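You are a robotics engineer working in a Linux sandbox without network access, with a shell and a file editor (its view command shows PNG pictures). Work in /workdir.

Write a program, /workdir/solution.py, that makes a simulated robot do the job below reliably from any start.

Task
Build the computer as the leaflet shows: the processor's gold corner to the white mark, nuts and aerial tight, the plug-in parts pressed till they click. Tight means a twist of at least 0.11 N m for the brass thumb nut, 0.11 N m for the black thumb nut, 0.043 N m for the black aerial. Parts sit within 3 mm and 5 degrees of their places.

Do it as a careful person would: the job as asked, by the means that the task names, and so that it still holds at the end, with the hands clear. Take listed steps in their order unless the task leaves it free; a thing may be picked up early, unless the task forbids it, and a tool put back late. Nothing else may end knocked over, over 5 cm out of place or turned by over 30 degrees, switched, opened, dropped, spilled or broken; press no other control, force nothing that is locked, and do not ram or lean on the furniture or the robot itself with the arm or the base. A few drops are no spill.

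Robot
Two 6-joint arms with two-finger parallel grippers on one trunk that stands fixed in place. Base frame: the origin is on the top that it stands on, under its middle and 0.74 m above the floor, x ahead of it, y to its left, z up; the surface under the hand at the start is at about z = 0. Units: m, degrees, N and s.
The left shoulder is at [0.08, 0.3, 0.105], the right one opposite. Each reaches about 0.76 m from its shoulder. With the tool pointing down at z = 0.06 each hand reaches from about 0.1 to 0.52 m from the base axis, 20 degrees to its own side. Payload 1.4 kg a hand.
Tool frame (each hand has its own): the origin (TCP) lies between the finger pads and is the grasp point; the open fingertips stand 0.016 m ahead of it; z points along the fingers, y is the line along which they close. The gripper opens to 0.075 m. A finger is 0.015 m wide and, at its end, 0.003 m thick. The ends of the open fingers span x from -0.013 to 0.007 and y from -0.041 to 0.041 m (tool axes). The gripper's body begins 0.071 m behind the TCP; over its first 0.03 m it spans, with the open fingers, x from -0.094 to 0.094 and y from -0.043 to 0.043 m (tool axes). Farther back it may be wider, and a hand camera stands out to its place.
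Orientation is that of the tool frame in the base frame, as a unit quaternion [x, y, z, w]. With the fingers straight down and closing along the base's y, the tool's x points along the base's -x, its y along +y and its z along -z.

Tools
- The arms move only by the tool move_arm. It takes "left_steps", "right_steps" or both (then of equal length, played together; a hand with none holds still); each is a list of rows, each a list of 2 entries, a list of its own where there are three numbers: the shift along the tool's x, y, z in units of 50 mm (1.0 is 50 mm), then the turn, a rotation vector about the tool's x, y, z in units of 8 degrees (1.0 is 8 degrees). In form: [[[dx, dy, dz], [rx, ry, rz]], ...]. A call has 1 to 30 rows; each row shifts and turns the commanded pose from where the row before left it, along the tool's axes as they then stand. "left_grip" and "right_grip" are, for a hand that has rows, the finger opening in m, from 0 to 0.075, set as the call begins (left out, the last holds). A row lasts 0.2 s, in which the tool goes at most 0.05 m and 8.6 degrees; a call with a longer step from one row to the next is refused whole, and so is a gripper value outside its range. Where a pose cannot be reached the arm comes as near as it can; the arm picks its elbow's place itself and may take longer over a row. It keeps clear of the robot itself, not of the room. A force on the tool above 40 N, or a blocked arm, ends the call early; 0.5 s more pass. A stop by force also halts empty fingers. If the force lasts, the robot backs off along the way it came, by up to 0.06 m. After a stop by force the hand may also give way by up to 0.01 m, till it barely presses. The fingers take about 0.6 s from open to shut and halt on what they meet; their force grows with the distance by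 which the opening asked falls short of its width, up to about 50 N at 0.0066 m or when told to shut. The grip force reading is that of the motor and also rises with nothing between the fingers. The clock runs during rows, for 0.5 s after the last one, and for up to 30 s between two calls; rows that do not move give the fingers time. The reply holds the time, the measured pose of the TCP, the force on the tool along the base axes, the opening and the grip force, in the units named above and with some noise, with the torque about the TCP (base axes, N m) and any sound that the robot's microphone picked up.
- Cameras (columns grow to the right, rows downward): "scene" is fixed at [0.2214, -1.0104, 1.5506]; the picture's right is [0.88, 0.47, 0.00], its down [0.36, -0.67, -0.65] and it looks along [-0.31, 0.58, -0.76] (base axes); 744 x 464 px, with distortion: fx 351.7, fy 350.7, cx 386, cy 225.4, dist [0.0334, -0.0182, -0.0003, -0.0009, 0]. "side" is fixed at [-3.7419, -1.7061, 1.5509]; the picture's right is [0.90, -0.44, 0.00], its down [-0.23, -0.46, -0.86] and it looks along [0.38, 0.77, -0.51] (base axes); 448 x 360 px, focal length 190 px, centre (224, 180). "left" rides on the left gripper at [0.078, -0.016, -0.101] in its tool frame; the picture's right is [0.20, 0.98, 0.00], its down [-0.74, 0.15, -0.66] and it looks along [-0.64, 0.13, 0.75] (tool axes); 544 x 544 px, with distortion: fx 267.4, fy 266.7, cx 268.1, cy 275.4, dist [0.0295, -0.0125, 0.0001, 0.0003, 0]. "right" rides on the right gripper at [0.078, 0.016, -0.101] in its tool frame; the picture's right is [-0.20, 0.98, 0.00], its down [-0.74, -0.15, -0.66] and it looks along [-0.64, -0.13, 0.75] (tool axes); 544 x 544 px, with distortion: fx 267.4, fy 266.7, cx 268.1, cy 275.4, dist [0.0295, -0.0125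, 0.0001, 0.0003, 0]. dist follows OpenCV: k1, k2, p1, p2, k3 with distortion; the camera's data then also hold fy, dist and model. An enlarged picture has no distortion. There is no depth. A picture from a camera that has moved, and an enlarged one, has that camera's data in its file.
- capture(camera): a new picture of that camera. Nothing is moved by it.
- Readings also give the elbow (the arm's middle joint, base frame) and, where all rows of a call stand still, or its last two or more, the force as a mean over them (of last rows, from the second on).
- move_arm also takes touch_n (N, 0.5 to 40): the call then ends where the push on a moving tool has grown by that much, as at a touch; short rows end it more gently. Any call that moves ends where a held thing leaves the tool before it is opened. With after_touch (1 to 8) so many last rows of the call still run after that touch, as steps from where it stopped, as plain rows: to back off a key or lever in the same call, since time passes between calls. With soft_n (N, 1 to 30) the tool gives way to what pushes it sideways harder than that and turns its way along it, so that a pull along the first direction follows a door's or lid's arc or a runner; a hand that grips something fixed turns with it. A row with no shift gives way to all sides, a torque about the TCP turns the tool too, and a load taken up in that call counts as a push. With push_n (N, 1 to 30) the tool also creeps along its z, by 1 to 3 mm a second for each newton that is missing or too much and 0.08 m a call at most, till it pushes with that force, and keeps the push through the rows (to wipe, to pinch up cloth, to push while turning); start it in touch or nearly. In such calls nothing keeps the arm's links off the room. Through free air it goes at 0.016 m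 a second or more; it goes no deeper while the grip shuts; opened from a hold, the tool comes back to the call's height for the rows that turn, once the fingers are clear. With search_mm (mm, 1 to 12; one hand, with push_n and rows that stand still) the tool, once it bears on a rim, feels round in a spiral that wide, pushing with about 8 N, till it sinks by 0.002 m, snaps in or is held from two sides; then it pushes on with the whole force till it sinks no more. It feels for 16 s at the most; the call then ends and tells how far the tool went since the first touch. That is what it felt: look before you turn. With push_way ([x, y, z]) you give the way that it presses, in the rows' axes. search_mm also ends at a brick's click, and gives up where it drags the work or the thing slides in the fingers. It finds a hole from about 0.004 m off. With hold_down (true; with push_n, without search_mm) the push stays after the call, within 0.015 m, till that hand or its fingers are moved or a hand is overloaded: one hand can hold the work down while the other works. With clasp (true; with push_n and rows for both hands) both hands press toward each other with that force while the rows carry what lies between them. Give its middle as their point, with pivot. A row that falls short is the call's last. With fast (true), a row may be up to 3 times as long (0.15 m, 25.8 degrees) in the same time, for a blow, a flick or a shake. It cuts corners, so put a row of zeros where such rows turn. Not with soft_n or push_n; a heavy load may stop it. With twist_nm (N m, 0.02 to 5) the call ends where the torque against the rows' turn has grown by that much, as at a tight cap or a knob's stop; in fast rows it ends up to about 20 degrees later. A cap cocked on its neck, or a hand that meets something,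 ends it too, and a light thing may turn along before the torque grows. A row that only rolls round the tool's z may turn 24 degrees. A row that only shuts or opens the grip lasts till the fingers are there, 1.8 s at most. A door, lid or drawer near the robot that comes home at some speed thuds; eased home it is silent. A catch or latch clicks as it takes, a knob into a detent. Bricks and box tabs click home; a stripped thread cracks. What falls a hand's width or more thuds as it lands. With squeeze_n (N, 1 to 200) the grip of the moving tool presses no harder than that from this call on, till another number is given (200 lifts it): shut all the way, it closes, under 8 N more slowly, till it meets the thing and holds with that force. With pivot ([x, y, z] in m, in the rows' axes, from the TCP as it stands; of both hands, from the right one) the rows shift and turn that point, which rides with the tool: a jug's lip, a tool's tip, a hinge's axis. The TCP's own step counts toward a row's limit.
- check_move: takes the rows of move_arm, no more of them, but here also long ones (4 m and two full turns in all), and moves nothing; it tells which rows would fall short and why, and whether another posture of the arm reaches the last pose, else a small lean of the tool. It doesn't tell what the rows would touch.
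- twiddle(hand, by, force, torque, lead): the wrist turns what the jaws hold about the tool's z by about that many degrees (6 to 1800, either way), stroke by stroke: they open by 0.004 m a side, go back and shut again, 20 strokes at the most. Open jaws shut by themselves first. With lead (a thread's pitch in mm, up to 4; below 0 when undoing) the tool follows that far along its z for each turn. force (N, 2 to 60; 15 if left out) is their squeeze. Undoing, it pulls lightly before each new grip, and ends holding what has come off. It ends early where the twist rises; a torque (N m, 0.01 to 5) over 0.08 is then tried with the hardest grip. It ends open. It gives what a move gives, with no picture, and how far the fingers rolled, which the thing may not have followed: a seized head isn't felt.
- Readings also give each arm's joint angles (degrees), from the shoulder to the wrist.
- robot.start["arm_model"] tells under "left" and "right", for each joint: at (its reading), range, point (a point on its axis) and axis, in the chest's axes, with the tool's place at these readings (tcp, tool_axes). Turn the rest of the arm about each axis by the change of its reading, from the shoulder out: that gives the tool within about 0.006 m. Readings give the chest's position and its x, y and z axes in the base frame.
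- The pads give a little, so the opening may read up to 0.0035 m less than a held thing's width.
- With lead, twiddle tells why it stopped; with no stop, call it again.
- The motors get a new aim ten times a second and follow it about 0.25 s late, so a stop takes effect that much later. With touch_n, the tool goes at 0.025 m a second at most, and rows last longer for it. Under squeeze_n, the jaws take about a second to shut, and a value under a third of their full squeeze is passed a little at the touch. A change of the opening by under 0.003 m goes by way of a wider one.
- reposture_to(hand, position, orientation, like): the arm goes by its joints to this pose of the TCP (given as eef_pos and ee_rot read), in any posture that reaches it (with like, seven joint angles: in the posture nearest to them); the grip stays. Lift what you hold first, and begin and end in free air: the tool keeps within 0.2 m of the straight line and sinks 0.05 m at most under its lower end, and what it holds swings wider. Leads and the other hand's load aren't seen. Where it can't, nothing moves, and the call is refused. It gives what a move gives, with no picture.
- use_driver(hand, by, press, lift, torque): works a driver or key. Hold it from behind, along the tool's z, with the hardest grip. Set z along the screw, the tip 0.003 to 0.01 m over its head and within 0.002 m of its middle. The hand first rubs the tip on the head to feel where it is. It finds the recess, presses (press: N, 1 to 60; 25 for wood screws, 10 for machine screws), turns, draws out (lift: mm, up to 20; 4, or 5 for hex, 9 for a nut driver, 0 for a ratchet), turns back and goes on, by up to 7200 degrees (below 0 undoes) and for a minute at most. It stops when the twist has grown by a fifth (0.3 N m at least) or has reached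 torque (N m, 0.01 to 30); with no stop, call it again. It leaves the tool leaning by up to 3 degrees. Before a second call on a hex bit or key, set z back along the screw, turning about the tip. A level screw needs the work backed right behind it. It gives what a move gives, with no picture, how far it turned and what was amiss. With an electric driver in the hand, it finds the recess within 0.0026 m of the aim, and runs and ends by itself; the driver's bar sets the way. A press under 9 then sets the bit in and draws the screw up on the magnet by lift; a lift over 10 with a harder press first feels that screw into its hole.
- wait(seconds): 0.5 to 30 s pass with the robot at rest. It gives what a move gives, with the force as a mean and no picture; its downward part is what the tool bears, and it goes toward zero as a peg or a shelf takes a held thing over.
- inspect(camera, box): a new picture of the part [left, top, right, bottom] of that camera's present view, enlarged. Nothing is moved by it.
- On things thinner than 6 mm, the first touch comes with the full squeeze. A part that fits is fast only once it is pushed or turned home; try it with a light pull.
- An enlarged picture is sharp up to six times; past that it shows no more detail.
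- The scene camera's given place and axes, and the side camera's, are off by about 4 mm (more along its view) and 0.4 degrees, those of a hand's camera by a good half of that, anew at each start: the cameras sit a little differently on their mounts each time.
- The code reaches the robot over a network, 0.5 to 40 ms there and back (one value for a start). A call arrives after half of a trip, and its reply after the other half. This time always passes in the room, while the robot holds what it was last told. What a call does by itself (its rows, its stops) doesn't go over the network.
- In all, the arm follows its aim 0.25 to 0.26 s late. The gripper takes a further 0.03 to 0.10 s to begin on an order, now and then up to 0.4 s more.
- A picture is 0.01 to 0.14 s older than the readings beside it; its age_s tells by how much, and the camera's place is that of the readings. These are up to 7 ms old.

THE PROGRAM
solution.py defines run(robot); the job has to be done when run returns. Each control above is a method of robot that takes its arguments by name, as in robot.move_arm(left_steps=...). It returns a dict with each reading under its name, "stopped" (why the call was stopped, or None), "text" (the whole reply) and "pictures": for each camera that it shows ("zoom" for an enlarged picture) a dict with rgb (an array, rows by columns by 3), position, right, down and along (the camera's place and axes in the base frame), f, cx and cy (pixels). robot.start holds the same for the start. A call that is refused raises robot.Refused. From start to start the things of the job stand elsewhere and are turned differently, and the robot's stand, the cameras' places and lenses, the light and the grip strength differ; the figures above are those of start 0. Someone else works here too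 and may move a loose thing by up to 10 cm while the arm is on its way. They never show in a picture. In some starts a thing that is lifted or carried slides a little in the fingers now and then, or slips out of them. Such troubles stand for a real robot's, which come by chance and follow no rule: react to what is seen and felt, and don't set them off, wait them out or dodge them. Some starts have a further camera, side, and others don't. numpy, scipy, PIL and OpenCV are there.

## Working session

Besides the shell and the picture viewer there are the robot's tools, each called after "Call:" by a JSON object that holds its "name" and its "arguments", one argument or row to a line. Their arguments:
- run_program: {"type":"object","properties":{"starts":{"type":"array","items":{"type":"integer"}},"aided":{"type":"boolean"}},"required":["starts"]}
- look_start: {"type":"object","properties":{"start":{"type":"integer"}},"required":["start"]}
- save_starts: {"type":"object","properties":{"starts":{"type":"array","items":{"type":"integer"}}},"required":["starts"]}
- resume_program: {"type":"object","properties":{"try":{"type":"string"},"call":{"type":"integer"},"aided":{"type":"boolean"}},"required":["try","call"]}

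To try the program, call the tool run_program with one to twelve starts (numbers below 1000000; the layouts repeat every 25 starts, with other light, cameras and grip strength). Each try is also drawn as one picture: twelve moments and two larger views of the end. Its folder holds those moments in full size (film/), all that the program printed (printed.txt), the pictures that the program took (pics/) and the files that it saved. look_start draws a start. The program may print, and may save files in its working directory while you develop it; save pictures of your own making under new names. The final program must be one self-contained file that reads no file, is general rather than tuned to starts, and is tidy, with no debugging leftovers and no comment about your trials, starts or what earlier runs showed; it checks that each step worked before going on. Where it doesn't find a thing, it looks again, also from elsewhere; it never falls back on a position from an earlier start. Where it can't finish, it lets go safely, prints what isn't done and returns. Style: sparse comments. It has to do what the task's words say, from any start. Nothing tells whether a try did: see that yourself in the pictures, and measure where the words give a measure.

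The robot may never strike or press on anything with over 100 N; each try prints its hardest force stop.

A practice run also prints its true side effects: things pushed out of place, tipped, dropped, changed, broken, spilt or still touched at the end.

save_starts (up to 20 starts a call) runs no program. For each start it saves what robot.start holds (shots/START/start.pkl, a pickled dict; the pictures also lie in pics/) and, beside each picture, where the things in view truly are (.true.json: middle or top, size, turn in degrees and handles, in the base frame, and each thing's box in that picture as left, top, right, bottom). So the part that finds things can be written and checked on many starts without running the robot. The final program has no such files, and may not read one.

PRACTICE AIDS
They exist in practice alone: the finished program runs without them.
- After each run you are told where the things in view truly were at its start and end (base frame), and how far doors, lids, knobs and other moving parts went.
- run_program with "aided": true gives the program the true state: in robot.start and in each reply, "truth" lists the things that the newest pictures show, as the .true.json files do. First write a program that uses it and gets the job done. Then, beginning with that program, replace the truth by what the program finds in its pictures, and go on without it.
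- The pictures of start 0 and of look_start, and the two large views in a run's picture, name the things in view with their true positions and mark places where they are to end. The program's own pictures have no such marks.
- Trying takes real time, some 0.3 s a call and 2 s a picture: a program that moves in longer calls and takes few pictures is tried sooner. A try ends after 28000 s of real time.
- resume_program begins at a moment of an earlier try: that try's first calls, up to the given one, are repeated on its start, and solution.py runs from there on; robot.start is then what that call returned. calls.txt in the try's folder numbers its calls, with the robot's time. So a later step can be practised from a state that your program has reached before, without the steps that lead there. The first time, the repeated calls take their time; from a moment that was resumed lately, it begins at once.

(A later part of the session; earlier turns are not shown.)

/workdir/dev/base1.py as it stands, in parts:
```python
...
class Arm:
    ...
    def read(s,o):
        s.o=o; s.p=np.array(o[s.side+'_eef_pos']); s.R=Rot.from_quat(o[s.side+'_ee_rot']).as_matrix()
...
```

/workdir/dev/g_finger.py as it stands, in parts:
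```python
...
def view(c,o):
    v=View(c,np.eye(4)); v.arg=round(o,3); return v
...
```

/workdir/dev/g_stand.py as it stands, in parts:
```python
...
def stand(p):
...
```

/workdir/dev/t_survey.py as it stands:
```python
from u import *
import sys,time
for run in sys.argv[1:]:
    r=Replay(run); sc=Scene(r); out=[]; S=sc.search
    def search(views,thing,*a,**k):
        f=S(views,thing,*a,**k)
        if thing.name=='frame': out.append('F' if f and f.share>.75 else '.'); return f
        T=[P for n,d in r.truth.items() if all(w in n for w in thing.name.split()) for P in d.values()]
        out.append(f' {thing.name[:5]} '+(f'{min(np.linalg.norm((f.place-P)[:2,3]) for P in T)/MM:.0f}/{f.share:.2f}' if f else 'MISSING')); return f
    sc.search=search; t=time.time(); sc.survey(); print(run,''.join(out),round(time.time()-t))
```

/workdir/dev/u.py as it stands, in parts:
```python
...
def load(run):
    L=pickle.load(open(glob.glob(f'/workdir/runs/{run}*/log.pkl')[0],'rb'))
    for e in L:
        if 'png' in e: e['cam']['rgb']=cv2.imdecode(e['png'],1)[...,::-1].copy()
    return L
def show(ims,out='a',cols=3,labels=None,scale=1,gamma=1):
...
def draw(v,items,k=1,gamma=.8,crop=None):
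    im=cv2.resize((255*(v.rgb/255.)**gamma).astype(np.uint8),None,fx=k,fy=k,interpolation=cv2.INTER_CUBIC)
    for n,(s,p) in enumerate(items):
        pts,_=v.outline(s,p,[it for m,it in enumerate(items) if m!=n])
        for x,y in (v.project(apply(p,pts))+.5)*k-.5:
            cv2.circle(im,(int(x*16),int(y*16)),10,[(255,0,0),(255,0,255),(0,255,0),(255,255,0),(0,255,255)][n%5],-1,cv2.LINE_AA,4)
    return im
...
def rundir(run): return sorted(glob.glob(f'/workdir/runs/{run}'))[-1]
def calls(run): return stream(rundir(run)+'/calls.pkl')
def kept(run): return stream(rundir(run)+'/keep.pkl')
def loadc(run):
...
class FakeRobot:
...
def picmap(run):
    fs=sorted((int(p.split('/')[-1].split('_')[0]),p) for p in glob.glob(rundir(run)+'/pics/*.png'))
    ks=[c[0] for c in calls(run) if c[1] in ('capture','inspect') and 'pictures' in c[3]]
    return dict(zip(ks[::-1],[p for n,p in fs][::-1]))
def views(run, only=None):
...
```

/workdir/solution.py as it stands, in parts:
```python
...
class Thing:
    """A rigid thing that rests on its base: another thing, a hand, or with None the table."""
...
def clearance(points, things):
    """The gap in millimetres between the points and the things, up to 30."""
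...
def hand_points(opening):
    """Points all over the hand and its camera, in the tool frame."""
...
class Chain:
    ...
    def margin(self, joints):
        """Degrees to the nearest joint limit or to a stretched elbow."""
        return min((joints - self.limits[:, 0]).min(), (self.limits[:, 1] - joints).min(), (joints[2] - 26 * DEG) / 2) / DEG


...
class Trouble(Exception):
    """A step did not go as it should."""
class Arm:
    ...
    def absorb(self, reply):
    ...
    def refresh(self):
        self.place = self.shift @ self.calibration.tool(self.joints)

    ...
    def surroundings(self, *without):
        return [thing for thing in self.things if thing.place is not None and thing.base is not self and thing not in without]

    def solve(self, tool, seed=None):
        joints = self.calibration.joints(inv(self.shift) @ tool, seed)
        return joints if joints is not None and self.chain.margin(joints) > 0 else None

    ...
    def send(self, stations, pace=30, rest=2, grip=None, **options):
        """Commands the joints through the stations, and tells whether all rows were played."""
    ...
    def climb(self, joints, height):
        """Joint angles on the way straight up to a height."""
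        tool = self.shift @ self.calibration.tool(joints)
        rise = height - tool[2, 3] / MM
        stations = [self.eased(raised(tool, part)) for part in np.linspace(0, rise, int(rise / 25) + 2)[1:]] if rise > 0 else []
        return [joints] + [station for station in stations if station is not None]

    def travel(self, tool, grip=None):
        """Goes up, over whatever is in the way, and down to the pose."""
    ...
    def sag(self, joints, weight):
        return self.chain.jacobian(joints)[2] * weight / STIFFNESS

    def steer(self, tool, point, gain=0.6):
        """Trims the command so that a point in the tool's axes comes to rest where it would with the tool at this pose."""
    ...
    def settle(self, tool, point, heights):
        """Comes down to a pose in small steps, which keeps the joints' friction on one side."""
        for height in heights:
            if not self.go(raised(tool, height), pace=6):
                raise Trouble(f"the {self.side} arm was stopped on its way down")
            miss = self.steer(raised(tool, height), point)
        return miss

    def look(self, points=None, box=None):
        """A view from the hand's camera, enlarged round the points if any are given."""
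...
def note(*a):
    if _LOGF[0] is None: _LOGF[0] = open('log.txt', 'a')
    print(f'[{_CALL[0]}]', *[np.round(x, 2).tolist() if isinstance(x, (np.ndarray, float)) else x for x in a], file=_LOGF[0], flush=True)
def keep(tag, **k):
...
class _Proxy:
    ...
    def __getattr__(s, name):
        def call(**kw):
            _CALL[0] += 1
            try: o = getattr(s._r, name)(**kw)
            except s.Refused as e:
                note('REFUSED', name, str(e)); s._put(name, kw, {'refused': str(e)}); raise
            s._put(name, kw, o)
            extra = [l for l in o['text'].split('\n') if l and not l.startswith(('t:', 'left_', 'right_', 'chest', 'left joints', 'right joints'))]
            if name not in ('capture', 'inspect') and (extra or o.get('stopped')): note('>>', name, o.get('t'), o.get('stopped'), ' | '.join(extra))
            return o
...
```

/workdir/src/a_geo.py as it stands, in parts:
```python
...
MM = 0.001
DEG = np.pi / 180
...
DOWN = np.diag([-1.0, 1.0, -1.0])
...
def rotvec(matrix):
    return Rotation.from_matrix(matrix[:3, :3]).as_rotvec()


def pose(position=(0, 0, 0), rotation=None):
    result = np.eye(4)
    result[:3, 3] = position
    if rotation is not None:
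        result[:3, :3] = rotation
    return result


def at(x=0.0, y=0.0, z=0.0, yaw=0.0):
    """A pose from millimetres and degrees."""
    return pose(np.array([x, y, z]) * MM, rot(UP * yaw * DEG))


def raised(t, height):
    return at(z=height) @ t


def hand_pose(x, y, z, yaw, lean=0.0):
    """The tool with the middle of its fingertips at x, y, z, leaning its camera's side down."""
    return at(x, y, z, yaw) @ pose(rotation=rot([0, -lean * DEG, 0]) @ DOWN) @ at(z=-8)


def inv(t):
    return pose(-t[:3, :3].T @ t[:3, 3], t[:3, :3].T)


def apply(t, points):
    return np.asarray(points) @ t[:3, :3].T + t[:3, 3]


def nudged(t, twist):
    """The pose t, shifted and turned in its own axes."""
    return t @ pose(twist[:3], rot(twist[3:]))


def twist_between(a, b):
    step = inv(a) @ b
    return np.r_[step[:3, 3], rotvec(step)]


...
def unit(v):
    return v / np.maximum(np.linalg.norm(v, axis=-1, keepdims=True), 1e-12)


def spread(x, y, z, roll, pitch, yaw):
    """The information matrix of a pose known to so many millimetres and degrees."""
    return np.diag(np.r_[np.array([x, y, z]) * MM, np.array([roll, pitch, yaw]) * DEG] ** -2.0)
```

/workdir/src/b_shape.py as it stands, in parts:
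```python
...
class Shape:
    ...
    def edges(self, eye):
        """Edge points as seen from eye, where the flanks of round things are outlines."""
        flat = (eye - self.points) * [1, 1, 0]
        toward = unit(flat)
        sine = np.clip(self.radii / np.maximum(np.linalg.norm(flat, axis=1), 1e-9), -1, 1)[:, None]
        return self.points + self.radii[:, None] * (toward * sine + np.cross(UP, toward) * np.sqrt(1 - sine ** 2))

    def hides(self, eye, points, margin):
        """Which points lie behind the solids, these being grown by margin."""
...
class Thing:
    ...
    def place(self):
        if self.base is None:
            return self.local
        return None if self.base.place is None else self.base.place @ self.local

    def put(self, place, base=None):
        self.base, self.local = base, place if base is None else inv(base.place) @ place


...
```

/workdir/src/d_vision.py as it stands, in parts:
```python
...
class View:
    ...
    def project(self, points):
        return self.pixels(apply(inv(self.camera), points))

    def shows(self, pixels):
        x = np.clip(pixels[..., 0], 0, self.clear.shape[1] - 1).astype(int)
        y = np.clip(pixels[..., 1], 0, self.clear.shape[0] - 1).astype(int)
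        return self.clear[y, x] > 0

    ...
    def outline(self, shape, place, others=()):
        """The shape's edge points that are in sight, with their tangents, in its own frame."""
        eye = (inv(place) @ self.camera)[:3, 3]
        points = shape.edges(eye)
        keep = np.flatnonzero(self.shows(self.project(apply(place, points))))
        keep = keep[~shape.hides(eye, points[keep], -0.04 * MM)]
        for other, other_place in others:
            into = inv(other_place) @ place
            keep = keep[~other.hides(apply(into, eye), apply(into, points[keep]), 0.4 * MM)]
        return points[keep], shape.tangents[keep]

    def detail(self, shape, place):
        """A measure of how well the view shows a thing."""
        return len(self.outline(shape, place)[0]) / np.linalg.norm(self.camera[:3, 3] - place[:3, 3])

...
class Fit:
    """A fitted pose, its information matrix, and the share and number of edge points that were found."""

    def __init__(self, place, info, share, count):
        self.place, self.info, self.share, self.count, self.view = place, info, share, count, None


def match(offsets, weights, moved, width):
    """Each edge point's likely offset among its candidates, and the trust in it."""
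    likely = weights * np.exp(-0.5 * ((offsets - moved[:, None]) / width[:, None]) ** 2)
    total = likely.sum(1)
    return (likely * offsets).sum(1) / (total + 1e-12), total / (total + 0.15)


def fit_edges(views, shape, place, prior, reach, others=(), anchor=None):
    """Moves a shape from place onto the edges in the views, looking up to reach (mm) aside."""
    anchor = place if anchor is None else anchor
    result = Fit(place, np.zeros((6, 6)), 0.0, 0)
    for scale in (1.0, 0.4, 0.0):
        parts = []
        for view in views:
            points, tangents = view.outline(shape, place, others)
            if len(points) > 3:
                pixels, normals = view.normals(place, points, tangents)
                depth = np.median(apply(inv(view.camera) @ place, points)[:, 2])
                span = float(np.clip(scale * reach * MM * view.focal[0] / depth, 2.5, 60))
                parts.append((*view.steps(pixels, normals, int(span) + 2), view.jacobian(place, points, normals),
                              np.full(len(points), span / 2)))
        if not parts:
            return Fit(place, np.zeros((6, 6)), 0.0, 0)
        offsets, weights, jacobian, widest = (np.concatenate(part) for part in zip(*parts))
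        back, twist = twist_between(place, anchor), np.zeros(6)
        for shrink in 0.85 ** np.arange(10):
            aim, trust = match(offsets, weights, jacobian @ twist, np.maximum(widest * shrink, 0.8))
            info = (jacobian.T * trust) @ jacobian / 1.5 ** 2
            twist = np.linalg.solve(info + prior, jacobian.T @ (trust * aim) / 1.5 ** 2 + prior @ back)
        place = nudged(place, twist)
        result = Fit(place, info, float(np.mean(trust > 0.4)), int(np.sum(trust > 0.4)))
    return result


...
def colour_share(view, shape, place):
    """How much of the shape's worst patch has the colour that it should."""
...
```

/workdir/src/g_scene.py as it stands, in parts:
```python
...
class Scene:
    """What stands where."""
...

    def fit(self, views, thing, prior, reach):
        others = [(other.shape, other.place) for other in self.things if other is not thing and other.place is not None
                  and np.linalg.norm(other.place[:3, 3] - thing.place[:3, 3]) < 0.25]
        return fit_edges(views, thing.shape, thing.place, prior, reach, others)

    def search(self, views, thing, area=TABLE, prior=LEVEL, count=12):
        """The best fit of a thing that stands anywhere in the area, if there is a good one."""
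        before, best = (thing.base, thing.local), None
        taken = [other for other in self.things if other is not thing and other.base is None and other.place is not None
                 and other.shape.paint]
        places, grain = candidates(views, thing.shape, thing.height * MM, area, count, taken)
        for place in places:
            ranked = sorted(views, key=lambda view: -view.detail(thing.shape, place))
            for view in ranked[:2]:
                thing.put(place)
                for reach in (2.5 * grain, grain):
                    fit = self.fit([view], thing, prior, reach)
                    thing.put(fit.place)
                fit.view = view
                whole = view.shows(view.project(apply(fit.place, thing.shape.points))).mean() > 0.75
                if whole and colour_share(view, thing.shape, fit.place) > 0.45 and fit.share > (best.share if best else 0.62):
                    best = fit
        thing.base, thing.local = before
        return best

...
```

```bash
cd /workdir && python - <<'E'
s=open('src/d_vision.py').read()
s=s.replace('''        return len(self.outline(shape, place)[0]) / np.linalg.norm(self.camera[:3, 3] - place[:3, 3])''','''        return self.shows(self.project(apply(place, shape.points))).mean() ** 2 * unit(self.camera[:3, 3] - place[:3, 3])[2]''')
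s=s.replace('"""A measure of how well the view shows a thing."""','"""How wholly and how steeply the view shows a thing, from 0 to 1."""')
s=s.replace('''    """A fitted pose, its information matrix, and the share and number of edge points that were found."""

    def __init__(self, place, info, share, count):
        self.place, self.info, self.share, self.count, self.view = place, info, share, count, None
''','''    """A fitted pose with its information matrix; share of the edge points were found, merit more than by chance."""

    def __init__(self, place, info=np.zeros((6, 6)), share=0.0, merit=0.0):
        self.place, self.info, self.share, self.merit, self.view = place, info, share, merit, None
''')
s=s.replace('''    result = Fit(place, np.zeros((6, 6)), 0.0, 0)
''','').replace("return Fit(place, np.zeros((6, 6)), 0.0, 0)","return Fit(place)")
s=s.replace('''        result = Fit(place, info, float(np.mean(trust > 0.4)), int(np.sum(trust > 0.4)))
    return result
''','''    found = [np.mean(match(offsets, weights, jacobian @ twist + aside, np.full(len(widest), 0.8))[1] > 0.4) for aside in (0, -3.2, 3.2)]
    return Fit(place, info, found[0], found[0] - 0.4 * (found[1] + found[2]))
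''')
open('src/d_vision.py','w').write(s)
s=open('src/g_scene.py').read()
s=s.replace("for view in ranked[:2]:","for view in [view for view in ranked[:2] if view.detail(thing.shape, place) > 0.4]:")
s=s.replace('''                whole = view.shows(view.project(apply(fit.place, thing.shape.points))).mean() > 0.75
                if whole and colour_share(view, thing.shape, fit.place) > 0.45 and fit.share > (best.share if best else 0.62):''','''                if colour_share(view, thing.shape, fit.place) > 0.45 and fit.merit > (best.merit if best else 0.45):''')
open('src/g_scene.py','w').write(s)
s=open('dev/t_survey.py').read()
s=s.replace("        f=S(views","        F.clear(); f=S(views").replace("S=sc.search\n","S=sc.search; F=[]; ft=sc.fit\n    def fit(*a): F.append(ft(*a)); return F[-1]\n    sc.fit=fit\n")
s=s.replace("{f.share:.2f}'","{f.merit:.2f}/{max([0]+[g.merit for g in F if g.view and colour_share(g.view,thing.shape,g.place)>.45 and min(np.linalg.norm((g.place-P)[:2,3]) for P in T)>.012]):.2f}'")
open('dev/t_survey.py','w').write(s)
E
cd dev; (python t_survey.py 013_start{0,2,3} & python t_survey.py 013_start{5,6,7}; wait)
```

```text
013_start0 FF main  1/0.73/0.29 parts 3/0.55/0.34 power 1/0.79/0.42 heat  541/0.94/0.94 fan 1/0.72/0.27 proce 2/0.67/0.30 brass 1/0.97/0.96 brass 651/0.96/0.96 black 1/0.82/0.41 black 1/0.82/0.41 46
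013_start2 FF main  2/0.72/0.34 parts 1/0.79/0.25 power 3/0.73/0.18 heat  1/0.60/0.56 fan 2/0.80/0.41 proce 2/0.66/0.24 brass 697/1.00/1.00 brass 1/0.86/0.74 black 2/0.79/0.35 black 3/0.72/0.37 45
013_start3 F.F main  1/0.71/0.22 parts 0/0.77/0.40 power 6/0.82/0.14 heat  605/0.88/0.88 fan 1/0.71/0.41 proce 2/0.64/0.60 brass 7/1.00/0.97 brass 659/0.97/0.97 black 3/0.85/0.56 black 4/0.82/0.56 39
013_start5 FF main  0/0.70/0.22 parts 2/0.75/0.21 power 4/0.83/0.00 heat  633/0.77/0.77 fan 2/0.71/0.18 proce 1/0.54/0.00 brass 724/1.00/1.00 brass 1/0.88/0.70 black 3/0.86/0.42 black 1/0.80/0.49 49
013_start6 F..F main  2/0.71/0.29 parts 0/0.80/0.28 power 2/0.74/0.00 heat  645/0.65/0.65 fan 4/0.71/0.44 proce 5/0.80/0.52 brass 3/0.99/0.41 brass 2/0.89/0.41 black 1/0.83/0.77 black 654/0.88/0.88 43
013_start7 F..F main  0/0.71/0.27 parts 0/0.61/0.24 power 1/0.82/0.30 heat  662/0.76/0.76 fan 1/0.77/0.61 proce 2/0.82/0.38 brass 3/1.00/1.00 brass 620/1.00/1.00 black 732/1.00/1.00 black 1/0.82/0.47 44
```

```bash
cd /workdir && python - <<'E'
s=open('src/d_vision.py').read()
s=s.replace("def detail(self, shape, place):","def detail(self, shape, place, others):").replace('''        return self.shows(self.project(apply(place, shape.points))).mean() ** 2 * unit(self.camera[:3, 3] - place[:3, 3])[2]''','''        eye = (inv(place) @ self.camera)[:3, 3]
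        facing = np.sum(~shape.hides(eye, shape.edges(eye), -0.04 * MM))
        return (len(self.outline(shape, place, others)[0]) / max(facing, 1)) ** 2 * unit(eye)[2]''')
open('src/d_vision.py','w').write(s)
s=open('src/g_scene.py').read()
s=s.replace('''    def fit(self, views, thing, prior, reach):
        others = [(other.shape, other.place) for other in self.things if other is not thing and other.place is not None
                  and np.linalg.norm(other.place[:3, 3] - thing.place[:3, 3]) < 0.25]
        return fit_edges(views, thing.shape, thing.place, prior, reach, others)
''','''    def around(self, thing):
        return [(other.shape, other.place) for other in self.things if other is not thing and other.place is not None
                and np.linalg.norm(other.place[:3, 3] - thing.place[:3, 3]) < 0.25]

    def fit(self, views, thing, prior, reach):
        return fit_edges(views, thing.shape, thing.place, prior, reach, self.around(thing))

    def detail(self, view, thing):
        return view.detail(thing.shape, thing.place, self.around(thing))
''')
s=s.replace('''            ranked = sorted(views, key=lambda view: -view.detail(thing.shape, place))
            for view in [view for view in ranked[:2] if view.detail(thing.shape, place) > 0.4]:
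''','''            thing.put(place)
            for view in sorted(views, key=lambda view: -self.detail(view, thing))[:2]:
''').replace('''                if colour_share(view, thing.shape, fit.place) > 0.45 and fit.merit > (best.merit if best else 0.45):''','''                if (fit.merit > (best.merit if best else 0.45) and self.detail(view, thing) > 0.35
                        and colour_share(view, thing.shape, fit.place) > 0.45):''')
open('src/g_scene.py','w').write(s)
s=open('dev/t_survey.py').read()
s=s.replace("if g.view and","if g.view and g.view.detail(thing.shape,g.place,[(o.shape,o.place) for o in sc.things if o.place is not None and o is not thing])>.35 and")
open('dev/t_survey.py','w').write(s)
E
cd dev; (python t_survey.py 013_start{0,2,3} & python t_survey.py 013_start{5,6,7}; wait)
```

```text
013_start5 FF main  0/0.70/0.22 parts MISSING power 4/0.83/0.26 heat  3/0.73/0.48 fan 2/0.71/0.21 proce 1/0.54/0.00 brass 2/1.00/0.48 brass 2/0.89/0.48 black 2/0.86/0.40 black 1/0.80/0.40 40
013_start6 F..F main  2/0.71/0.29 parts MISSING power 3/0.74/0.36 heat  4/0.65/0.48 fan 4/0.71/0.44 proce 4/0.76/0.57 brass 3/0.99/0.54 brass 2/0.88/0.54 black 1/0.83/0.23 black 2/0.81/0.23 41
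013_start7 F..F main  0/0.71/0.27 parts MISSING power 1/0.82/0.29 heat  3/0.57/0.41 fan 1/0.77/0.43 proce 2/0.82/0.41 brass 3/1.00/0.40 brass 1/0.99/0.40 black 2/0.82/0.13 black 3/0.78/0.13 38
013_start0 FF main  1/0.73/0.29 parts MISSING power 1/0.79/0.33 heat  4/0.72/0.52 fan 1/0.72/0.46 proce 2/0.67/0.60 brass 1/0.97/0.60 brass 2/0.95/0.60 black 1/0.82/0.65 black 1/0.81/0.65 39
013_start2 FF main  2/0.72/0.34 parts MISSING power 3/0.73/0.34 heat  1/0.60/0.48 fan 2/0.80/0.46 proce 2/0.66/0.43 brass 1/0.84/0.58 brass 2/0.84/0.58 black 3/0.80/0.28 black 2/0.72/0.33 42
013_start3 F.F main  1/0.71/0.22 parts MISSING power 6/0.80/0.30 heat  2/0.63/0.57 fan 1/0.71/0.41 proce 2/0.64/0.00 brass 7/1.00/0.51 brass 5/0.82/0.51 black 4/0.85/0.56 black 4/0.82/0.56 40
```

```bash
cd /workdir && python - <<'E'
s=open('src/g_scene.py').read()
s=s.replace('''    def around(self, thing):
        return [(other.shape, other.place) for other in self.things if other is not thing and other.place is not None
                and np.linalg.norm(other.place[:3, 3] - thing.place[:3, 3]) < 0.25]
''','''    def around(self, thing):
        return [other for other in self.things if other is not thing and other.place is not None
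                and np.linalg.norm(other.place[:3, 3] - thing.place[:3, 3]) < 0.25]
''').replace("view.detail(thing.shape, thing.place, self.around(thing))","view.detail(thing.shape, thing.place, [other for other in self.around(thing) if other.base is not thing])")
open('src/g_scene.py','w').write(s)
s=open('src/d_vision.py').read()
s=s.replace('''        for other, other_place in others:
            into = inv(other_place) @ place
            keep = keep[~other.hides(''','''        for other in others:
            into = inv(other.place) @ place
            keep = keep[~other.shape.hides(''')
open('src/d_vision.py','w').write(s)
s=open('src/a_geo.py').read()
s+='''

def about(centre, place, info):
    """An information matrix that is given in the pose centre's axes, for a thing at place."""
    turn, shift = (inv(centre) @ place)[:3, :3], (inv(centre) @ place)[:3, 3]
    carried = np.block([[turn, np.cross(shift, turn.T).T], [np.zeros((3, 3)), turn]])
    return carried.T @ info @ carried
'''
open('src/a_geo.py','w').write(s)
s=open('dev/u.py').read()
s=s.replace("[it for m,it in enumerate(items) if m!=n]","[Thing('',it[0],local=it[1]) for m,it in enumerate(items) if m!=n]")
s+='''
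SHAPES={t.name:t.shape for t in Scene(FakeRobot()).things}
def overlay(v,names=None,k=1):
    its=[(SHAPES[n],p) for n,p,h in v.things if p is not None and n!='robot' and (names is None or n in names)]
    return draw(v,its,k)[::-1,::-1]
def peek(run,cs=None,last=6,names=None,raw=False,out='a',cols=3,scale=1,gamma=.8):
    ks=[k['call'] for k in kept(run) if k['tag']=='view']; vs=views(run,cs or ks[-last:])
    after={k['view']:k for k in kept(run) if k['tag']=='after'}
    for v in vs:
        if v.call in after: v.things=after[v.call]['things']; v.camera=after[v.call]['camera']
    show([(255*(v.rgb[::-1,::-1]/255.)**gamma).astype(np.uint8) if raw else overlay(v,names) for v in vs],labels=[v.call for v in vs],out=out,cols=cols,scale=scale)
'''
open('dev/u.py','w').write(s)
s=open('dev/t_survey.py').read()
s=s.replace("[(o.shape,o.place) for o in sc.things if o.place is not None and o is not thing]","[o for o in sc.things if o.place is not None and o is not thing and o.base is not thing]")
open('dev/t_survey.py','w').write(s)
E
cat > src/h_work.py <<'E'


# ---------------------------------------------------------------- picking and placing

class Handling:
    """How a part is gripped (width, tool poses in its frame) and how far above its seat it first meets it."""

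    def __init__(self, width, grips, rise, room=14):
        self.width, self.grips, self.rise, self.opening = width, grips, rise, min(width + room, 75)


class Work(Scene):
    """Moving parts about."""

    def choose(self, arm, part, handling, goals):
        """The grip and the goal that leave the arm and the hand most room, at both ends."""
        best, points, things = (0, None), hand_points(handling.opening * MM), arm.surroundings(part)
        for grip in handling.grips:
            for goal in goals:
                score = 12 + 4 * -grip[2, 2]
                for tool in (goal @ grip, part.place @ grip, raised(goal @ grip, handling.rise + 12), raised(part.place @ grip, 25)):
                    joints = arm.solve(tool) if score > best[0] else None
                    if joints is None:
                        score = 0
                        break
                    score -= 6 / (0.3 + arm.chain.margin(joints)) + 4 / (0.1 + clearance(apply(tool, points), things))
                if score > best[0]:
                    best = score, grip, goal
        if best[1] is None:
            raise Trouble(f"no way to grip the {part.name}")
        return best[1:]

    def spot(self, arm, part):
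        """Looks at a part from above its grip; tells whether it is there."""
        if part.base is self.stand:
            view = arm.look()
            fit = self.fit([view], self.stand, spread(5, 5, 2, 0.4, 0.4, 2), 6)
            note("stand", fit.share, fit.merit, tw(twist_between(self.stand.place, fit.place)))
            self.stand.put(fit.place)
            fit = self.fit([view], part, spread(0.7, 0.7, 0.3, 1.5, 1.5, 1), 3)
        else:
            view = arm.look(apply(part.place, part.shape.points))
            fit = self.fit([view], part, spread(8, 8, 1.2, 0.3, 0.3, 4), 8)
        note("spot", part.name, fit.share, fit.merit, tw(twist_between(part.place, fit.place)))
        part.put(fit.place, part.base)
        return fit.merit > 0.45

    def pick(self, arm, part, handling, goals):
        grip, goal = self.choose(arm, part, handling, goals)
        note("grip", part.name, tp(grip @ inv(pose(rotation=DOWN))), arm.solve(part.place @ grip) / DEG, arm.solve(goal @ grip) / DEG)
        arm.travel(raised(part.place @ grip, 45), grip=75)
        if not self.spot(arm, part):
            raise Trouble(f"the {part.name} is not where it was")
        tool = part.place @ grip
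        arm.send([], rest=2, grip=handling.opening)
        arm.send(arm.climb(arm.solve(raised(tool, 14)), arm.place[2, 3] / MM)[::-1], pace=12)
        arm.steer(raised(tool, 14), PINCH)
        miss = arm.settle(tool, PINCH, (7, 3, 0))
        note("at grip", miss)
        arm.grip(0, squeeze_n=200)
        slide = twist_between(tool, arm.place)
        note("shut", arm.opening / MM, tw(slide))
        if not -4 < arm.opening / MM - handling.width < 2:
            raise Trouble(f"missed the {part.name}")
        part.base, part.local = arm, inv(nudged(grip, slide * [1, 0, 1, 0, 1, 0]))
        arm.trim += arm.sag(arm.joints, part.weight)
        arm.go(raised(tool, 25), pace=5)
        note("lifted", (arm.place - raised(tool, 25))[:3, 3] / MM, arm.force)
        return goal

    def sight(self, arm, part, base, reach, zoom=None):
        """Finds out from one picture where the hand is above base, and how it holds the part."""
        view = arm.look(zoom)
        for _ in range(2):
            held = self.fit([view], part, about(arm.place @ pose(PINCH), part.place, spread(1.5, 0.3, 1, 0.5, 2, 0.5)), reach)
            note("held", held.share, held.merit, tw(twist_between(inv(part.local), inv(held.place) @ arm.place)))
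            part.put(held.place, arm)
            fit = self.fit([view], base, about(arm.place, base.place, spread(4, 4, 3, 0.5, 0.5, 1)), 1.5 * reach)
            before = arm.place
            arm.shift = base.place @ inv(fit.place) @ arm.shift
            arm.refresh()
            note("base", fit.share, fit.merit, tw(twist_between(before, arm.place)))
            view.camera = arm.place @ arm.mount
            reach = 1.5

    def lower(self, arm, part, goal, heights):
        for height in heights:
            miss = arm.settle(goal @ inv(part.local), part.local[:3, 3], [height])
            note("lower", height, tw(twist_between(raised(goal, height), part.place)), arm.force)

    def offer(self, arm, part, handling, base, goal):
        """Brings a held part to just above where it meets its seat."""
        arm.travel(raised(goal @ inv(part.local), handling.rise + 16))
        self.sight(arm, part, base, 4)
        self.lower(arm, part, goal, handling.rise + np.array([11, 8, 6]))
        self.sight(arm, part, base, 1.5)
        self.lower(arm, part, goal, handling.rise + np.array([4, 2.5, 1]))

    def release(self, arm, part, handling, base):
        part.put(part.place, base)
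        arm.grip(handling.opening)
        arm.trim -= arm.sag(arm.joints, part.weight)
        arm.send(arm.climb(arm.joints, arm.place[2, 3] / MM + 40)[1:], pace=10)

    def check(self, arm, part, base, goal):
        view = arm.look()
        fit = self.fit([view], base, about(arm.place, base.place, spread(4, 4, 3, 0.5, 0.5, 1)), 5)
        arm.shift = base.place @ inv(fit.place) @ arm.shift
        arm.refresh()
        view.camera = arm.place @ arm.mount
        seen = self.fit([view], part, spread(2, 2, 2, 2, 2, 2), 3)
        part.put(seen.place, base)
        note("check", part.name, fit.merit, seen.merit, tw(twist_between(goal, part.place)))

    def mount(self, arm, part, handling, base, seats):
        goal = self.pick(arm, part, handling, [base.place @ seat for seat in seats])
        self.offer(arm, part, handling, base, goal)
        for height in (handling.rise - 3, handling.rise / 2, 0, -3, -6):
            arm.go(raised(goal @ inv(part.local), height), pace=2)
            note("sink", height, tw(twist_between(goal, part.place)), arm.force)
        self.sight(arm, part, base, 2)
        note("seated", tw(twist_between(goal, part.place)))
        arm.go(goal @ inv(part.local), pace=2)
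        self.release(arm, part, handling, base)
        self.check(arm, part, base, goal)
E
sed -i 's/^DOWN = .*/&\nPINCH = np.array([0.0, 0.0, 0.008])/; s/@ DOWN) @ at(z=-8)/@ DOWN) @ pose(-PINCH)/' src/a_geo.py
cat > src/j_job.py <<'E'


# ---------------------------------------------------------------- the job

class Job(Work):
    def fit_board(self):
        grips = [hand_pose(72, y, 14, yaw, 0) for y, yaw in ((8, -90), (0, 90))]
        self.mount(self.left, self.board, Handling(23.7, grips, 17, 10), self.frame, [at(0, 55, 11.1)])

    def steps(self):
        return [("survey", self.survey), ("main board", self.fit_board)]


def run(robot):
    job = Job(robot)
    for name, step in job.steps():
        step()
E
cat > dev/logger.py <<'E'


import pickle as _pickle, time as _time, traceback as _tb, base64 as _b64
_LOGF = [None]; _CALL = [0]; _LAST = [None]
def note(*a):
    if _LOGF[0] is None: _LOGF[0] = open('log.txt', 'a')
    print(f'[{_CALL[0]}]', *['(' + ' '.join(f'{y:g}' for y in np.round(x, 2) + 0.0) + ')' if isinstance(x, np.ndarray) else round(float(x), 2) if isinstance(x, (float, np.floating)) else x for x in a], file=_LOGF[0], flush=True)
def keep(tag, **k):
    with open('keep.pkl', 'ab') as f: _pickle.dump(dict(tag=tag, call=_CALL[0], **k), f)
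def tw(t): return np.r_[t[:3] / MM, t[3:] / DEG].round(2)
def tp(t): return tw(np.r_[t[:3, 3], rotvec(t)])
def _things(arm): return [(t.name, t.place, t.base is arm) for t in arm.things]
def _flush():
    if _LAST[0]:
        call, v = _LAST[0]; keep('after', view=call, camera=v.camera, things=_things(v.arm)); _LAST[0] = None
class _Proxy:
    def __init__(s, robot):
        s._r = robot; s.start = robot.start; s.Refused = robot.Refused; s._f = open('calls.pkl', 'wb'); s._put('start', {}, robot.start)
    def _put(s, name, kw, o):
        o = dict(o); s.last = o
        if 'pictures' in o: o['pictures'] = {k: {a: b for a, b in v.items() if a != 'rgb'} for k, v in o['pictures'].items()}
        _pickle.dump((_CALL[0], name, kw, o), s._f); s._f.flush()
    def __getattr__(s, name):
        def call(**kw):
            _flush(); _CALL[0] += 1
            try: o = getattr(s._r, name)(**kw)
            except s.Refused as e:
                note('REFUSED', name, str(e)); s._put(name, kw, {'refused': str(e)}); raise
            s._put(name, kw, o)
            extra = [l for l in o['text'].split('\n') if l and not l.startswith(('t:', 'left_', 'right_', 'chest', 'left joints', 'right joints'))]
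            if name not in ('capture', 'inspect') and (extra or o.get('stopped')): note('>>', name, o.get('t'), o.get('stopped'), ' | '.join(extra))
            return o
        return call
_look = Arm.look
def _look2(self, *a, **k):
    v = _look(self, *a, **k)
    keep('view', side=self.side, camera=v.camera, mount=self.mount, opening=self.opening, joints=self.joints, shift=self.shift, things=_things(self))
    _LAST[0] = _CALL[0], v
    return v
Arm.look = _look2
def _state(job):
    bases = job.things + [job.left, job.right, None]
    return dict(things=[(bases.index(t.base), t.local) for t in job.things], call=_CALL[0],
                arms=[dict(cal={k: v for k, v in a.calibration.__dict__.items() if k != 'chain'}, **{k: getattr(a, k) for k in ('mount', 'command', 'trim', 'shift')}) for a in (job.left, job.right)])
def _restore(job, st, now):
    bases = job.things + [job.left, job.right, None]; _CALL[0] = st['call']
    for t, (b, l) in zip(job.things, st['things']): t.base, t.local = bases[b - len(st['things']) - 3 if b >= len(st['things']) else b], l
    for a, d in zip((job.left, job.right), st['arms']):
        d = dict(d); a.calibration.__dict__.update(d.pop('cal')); a.__dict__.update(d); a.absorb(now)
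def truth(job, *names):
    for t in job.left.robot.last.get('truth') or []:
        if any(n in t['name'] for n in names): note('TRUE', {k: v for k, v in t.items() if k not in ('box', 'size')})
_steps = Job.steps
def _steps2(job):
    if _STATE: _restore(job, _STATE, _NOW[0])
    def wrapped(name, step):
        def go():
            note('=====', name); step(); _flush(); keep('state', name=name, state=_state(job))
        return name, go
    out = _steps(job); names = [s[0] for s in out]
    if _ONLY: out = [(n, (lambda n=n: globals()[n](job))) if n.startswith('x_') else out[[m.startswith(n) for m in names].index(True)] for n in _ONLY]
    return [wrapped(*s) for s in out]
Job.steps = _steps2
_run = run; _NOW = [None]
def run(robot):
    t0 = _time.process_time(); p = _Proxy(robot)
    if _STATE:
        _NOW[0] = robot.start; p.start = _STATE['start']
        for v in p.start['pictures'].values(): v['rgb'] = np.zeros((544, 544, 3), np.uint8)
    try: _run(p)
    except Exception: note(_tb.format_exc()); print(_tb.format_exc()[-400:])
    _flush(); print('calls', _CALL[0], 'cpu', round(_time.process_time() - t0))
E
cat > dev/build.py <<'E'
"""build.py [--from RUN:stepname] [--x file] step step ..."""
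import sys,glob,pickle,base64,copy
a=sys.argv[1:]; state=None; extra=''
def stream(path):
    out=[]
    with open(path,'rb') as f:
        while True:
            try: out.append(pickle.load(f))
            except EOFError: return out
while a and a[0].startswith('--'):
    if a[0]=='--x': extra=open(a[1]).read()
    else:
        run,name=a[1].split(':'); d=sorted(glob.glob(f'/workdir/runs/{run}'))[-1]
        state=[k for k in stream(d+'/keep.pkl') if k['tag']=='state' and k['name'].startswith(name)][0]['state']
        st=stream(d+'/calls.pkl')[0][3]
        if st['t']>0:
            line=[l for l in open(d+'/solution.py') if l.startswith('_STATE =')][0]; st=pickle.loads(base64.b64decode(line.split("'")[1]))['start']
        state['start']=st; print('resume',d.split('/')[-1],'call',state['call'])
    a=a[2:]
s=''.join(open(f).read() for f in sorted(glob.glob('/workdir/src/[a-y]_*.py')))+open('/workdir/dev/logger.py').read()+extra
s+=f"\n_ONLY = {a!r}\n_STATE = "+(f"_pickle.loads(_b64.b64decode({base64.b64encode(pickle.dumps(state)).decode()!r}))" if state else 'None')+'\n'
open('/workdir/solution.py','w').write(s); compile(s,'s','exec')
E
python dev/build.py survey main
```

```text
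(no output)
```

Call:
{"name": "run_program", "arguments": {
  "starts": [0],
  "aided": true
}}

```text
start 0: the program ran to its end; ended at 152 s after 76 calls; force stops 0; side effects: none; picture: runs/014_start0/film.png
truly, at the start (base frame, m): main board middle [0.425, 0.275, 0.05], turned -89.0 degrees; processor middle [0.291, 0.465, 0.018], turned -21.0 degrees; heat sink middle [0.16, 0.122, 0.02], turned -23.0 degrees; power supply middle [0.234, -0.243, 0.023], turned 27.0 degrees; black thumb nut middle [0.193, -0.345, 0.008], turned -112.0 degrees; memory stick middle [0.404, -0.196, 0.025], turned -93.0 degrees; disk drive middle [0.464, -0.304, 0.058], turned -93.0 degrees; brass thumb nut middle [0.114, -0.368, 0.008], turned -119.0 degrees; black thumb nut middle [0.268, -0.382, 0.008], turned -112.0 degrees; memory stick middle [0.402, -0.232, 0.025], turned -93.0 degrees; disk drive middle [0.422, -0.301, 0.058], turned -93.0 degrees; cooling fan middle [0.246, 0.332, 0.008], turned -88.0 degrees; network card middle [0.374, -0.298, 0.039], turned -93.0 degrees; orange boot stick middle [0.336, -0.27, 0.034], turned -93.0 degrees; black aerial middle [0.333, -0.32, 0.058], turned -93.0 degrees; parts stand middle [0.4, -0.262, 0.013], turned -93.0 degrees
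truly, at the end (base frame, m): main board middle [0.346, 0.058, 0.06], turned -90.0 degrees; heat sink middle [0.16, 0.122, 0.02], turned -23.0 degrees; power supply middle [0.234, -0.243, 0.023], turned 27.0 degrees; brass thumb nut middle [0.149, -0.248, 0.008], turned -68.0 degrees; memory stick middle [0.404, -0.196, 0.025], turned -93.0 degrees; disk drive middle [0.464, -0.304, 0.058], turned -93.0 degrees; brass thumb nut middle [0.114, -0.368, 0.008], turned -119.0 degrees; black thumb nut middle [0.268, -0.382, 0.008], turned -112.0 degrees; memory stick middle [0.402, -0.232, 0.025], turned -93.0 degrees; disk drive middle [0.422, -0.301, 0.058], turned -93.0 degrees; cooling fan middle [0.246, 0.332, 0.008], turned -88.0 degrees; network card middle [0.374, -0.298, 0.039], turned -93.0 degrees; orange boot stick middle [0.336, -0.27, 0.034], turned -93.0 degrees; black aerial middle [0.333, -0.32, 0.058], turned -93.0 degrees; computer frame middle [0.35, 0.0, 0.016], turned -90.0 degrees; board rest middle [0.425, 0.275, 0.011], turned -89.0 degrees
calls 76 cpu 40
```

```bash
cd /workdir; cat runs/014*/log.txt | cut -c1-220
```

```text
[0] ===== survey
[48] ===== main board
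[48] grip main board (72 8 22 0 0 -90) (6.64 41.32 66.53 73.27 87.94 -79.73) (36.7 45.44 60.39 75.02 87.39 -51.97)
[50] spot main board 0.96 0.79 (0.59 0.8 0.27 0.2 -0.43 0)
[55] at grip (0.55 -0.14 -0.25)
[56] shut 23.8 (-0.03 -0.39 -0.37 -0.33 -0.11 -0.01)
[57] lifted (2 0.21 -2.89) (0.1 -0.6 -3)
[59] held 0.96 0.77 (-0.23 0.15 0.56 -0.24 -0.09 0.03)
[59] base 0.89 0.66 (-0.55 1.69 1.15 0.09 0.01 0.81)
[59] held 0.96 0.78 (0 0.01 0 0 0 0)
[59] base 0.9 0.68 (-0.14 0.2 -0.22 0.13 0.11 -0.03)
[60] lower 28 (1.89 0.26 -1.85 0.43 0.14 -0.25) (2.5 -2.3 -2.2)
[61] lower 25 (1.3 -0.33 -1.71 0.1 -0.35 0) (3.1 -1.7 -2.3)
[62] lower 23 (1.07 -0.15 -0.11 0.02 -0.27 0) (3.3 -2.3 -1.4)
[63] held 0.96 0.78 (0.01 0.01 -0.05 0 0.01 0.01)
[63] base 0.97 0.76 (0.19 0.23 2.08 0.26 -0.15 0.21)
[63] held 0.96 0.78 (0 0 0 0 0 0)
[63] base 0.97 0.78 (0.17 0.25 0.58 0.09 -0.16 0.04)
[64] lower 21.0 (0.18 0.02 -0.18 0.1 -0.01 0.09) (-0.7 2 -2.8)
[65] lower 19.5 (1.21 -0.99 0.74 -0.15 -0.09 0.17) (2.5 -2.2 -1.1)
[66] lower 18.0 (0.04 -0.49 -0.78 0.01 0.07 0.09) (2.7 -1.1 -1.6)
[67] sink 14 (-0.93 -0.56 13.9 0.01 0.23 0.08) (1.8 -1.5 -2.1)
[68] sink 8.5 (-1.55 0.56 13.41 0.01 0.07 0.25) (4.4 -2.8 0.5)
[69] sink 0 (-2.68 1.22 12.54 -0.15 -0.09 0.25) (4.1 -2.4 3.4)
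[70] sink -3 (-3.31 1.49 12.17 -0.23 -0.34 0.09) (4.6 -2.5 5.2)
[71] sink -6 (-3.37 1.46 11.88 -0.31 -0.42 0.18) (4.4 -2.2 5.9)
[72] held 0.95 0.77 (0.07 0 -0.05 -0.43 -0.34 0.05)
[72] base 0.94 0.78 (0.88 -0.56 -1.44 -0.02 0.09 -0.05)
[72] held 0.95 0.77 (0.01 0 -0.02 -0.01 0 0)
[72] base 0.94 0.77 (-0.07 -0.08 -0.2 -0.01 0.08 -0.01)
[72] seated (-4.18 2.25 13.87 0.21 -0.01 0.29)
[76] check main board 0.73 0.75 (-4.52 2.76 13.5 -2.52 2.06 0.32)
```

```bash
cd /workdir && ./py <<'E'
peek('014_start0',[50,59,63,72,76])
E
```

```text
(no output)
```

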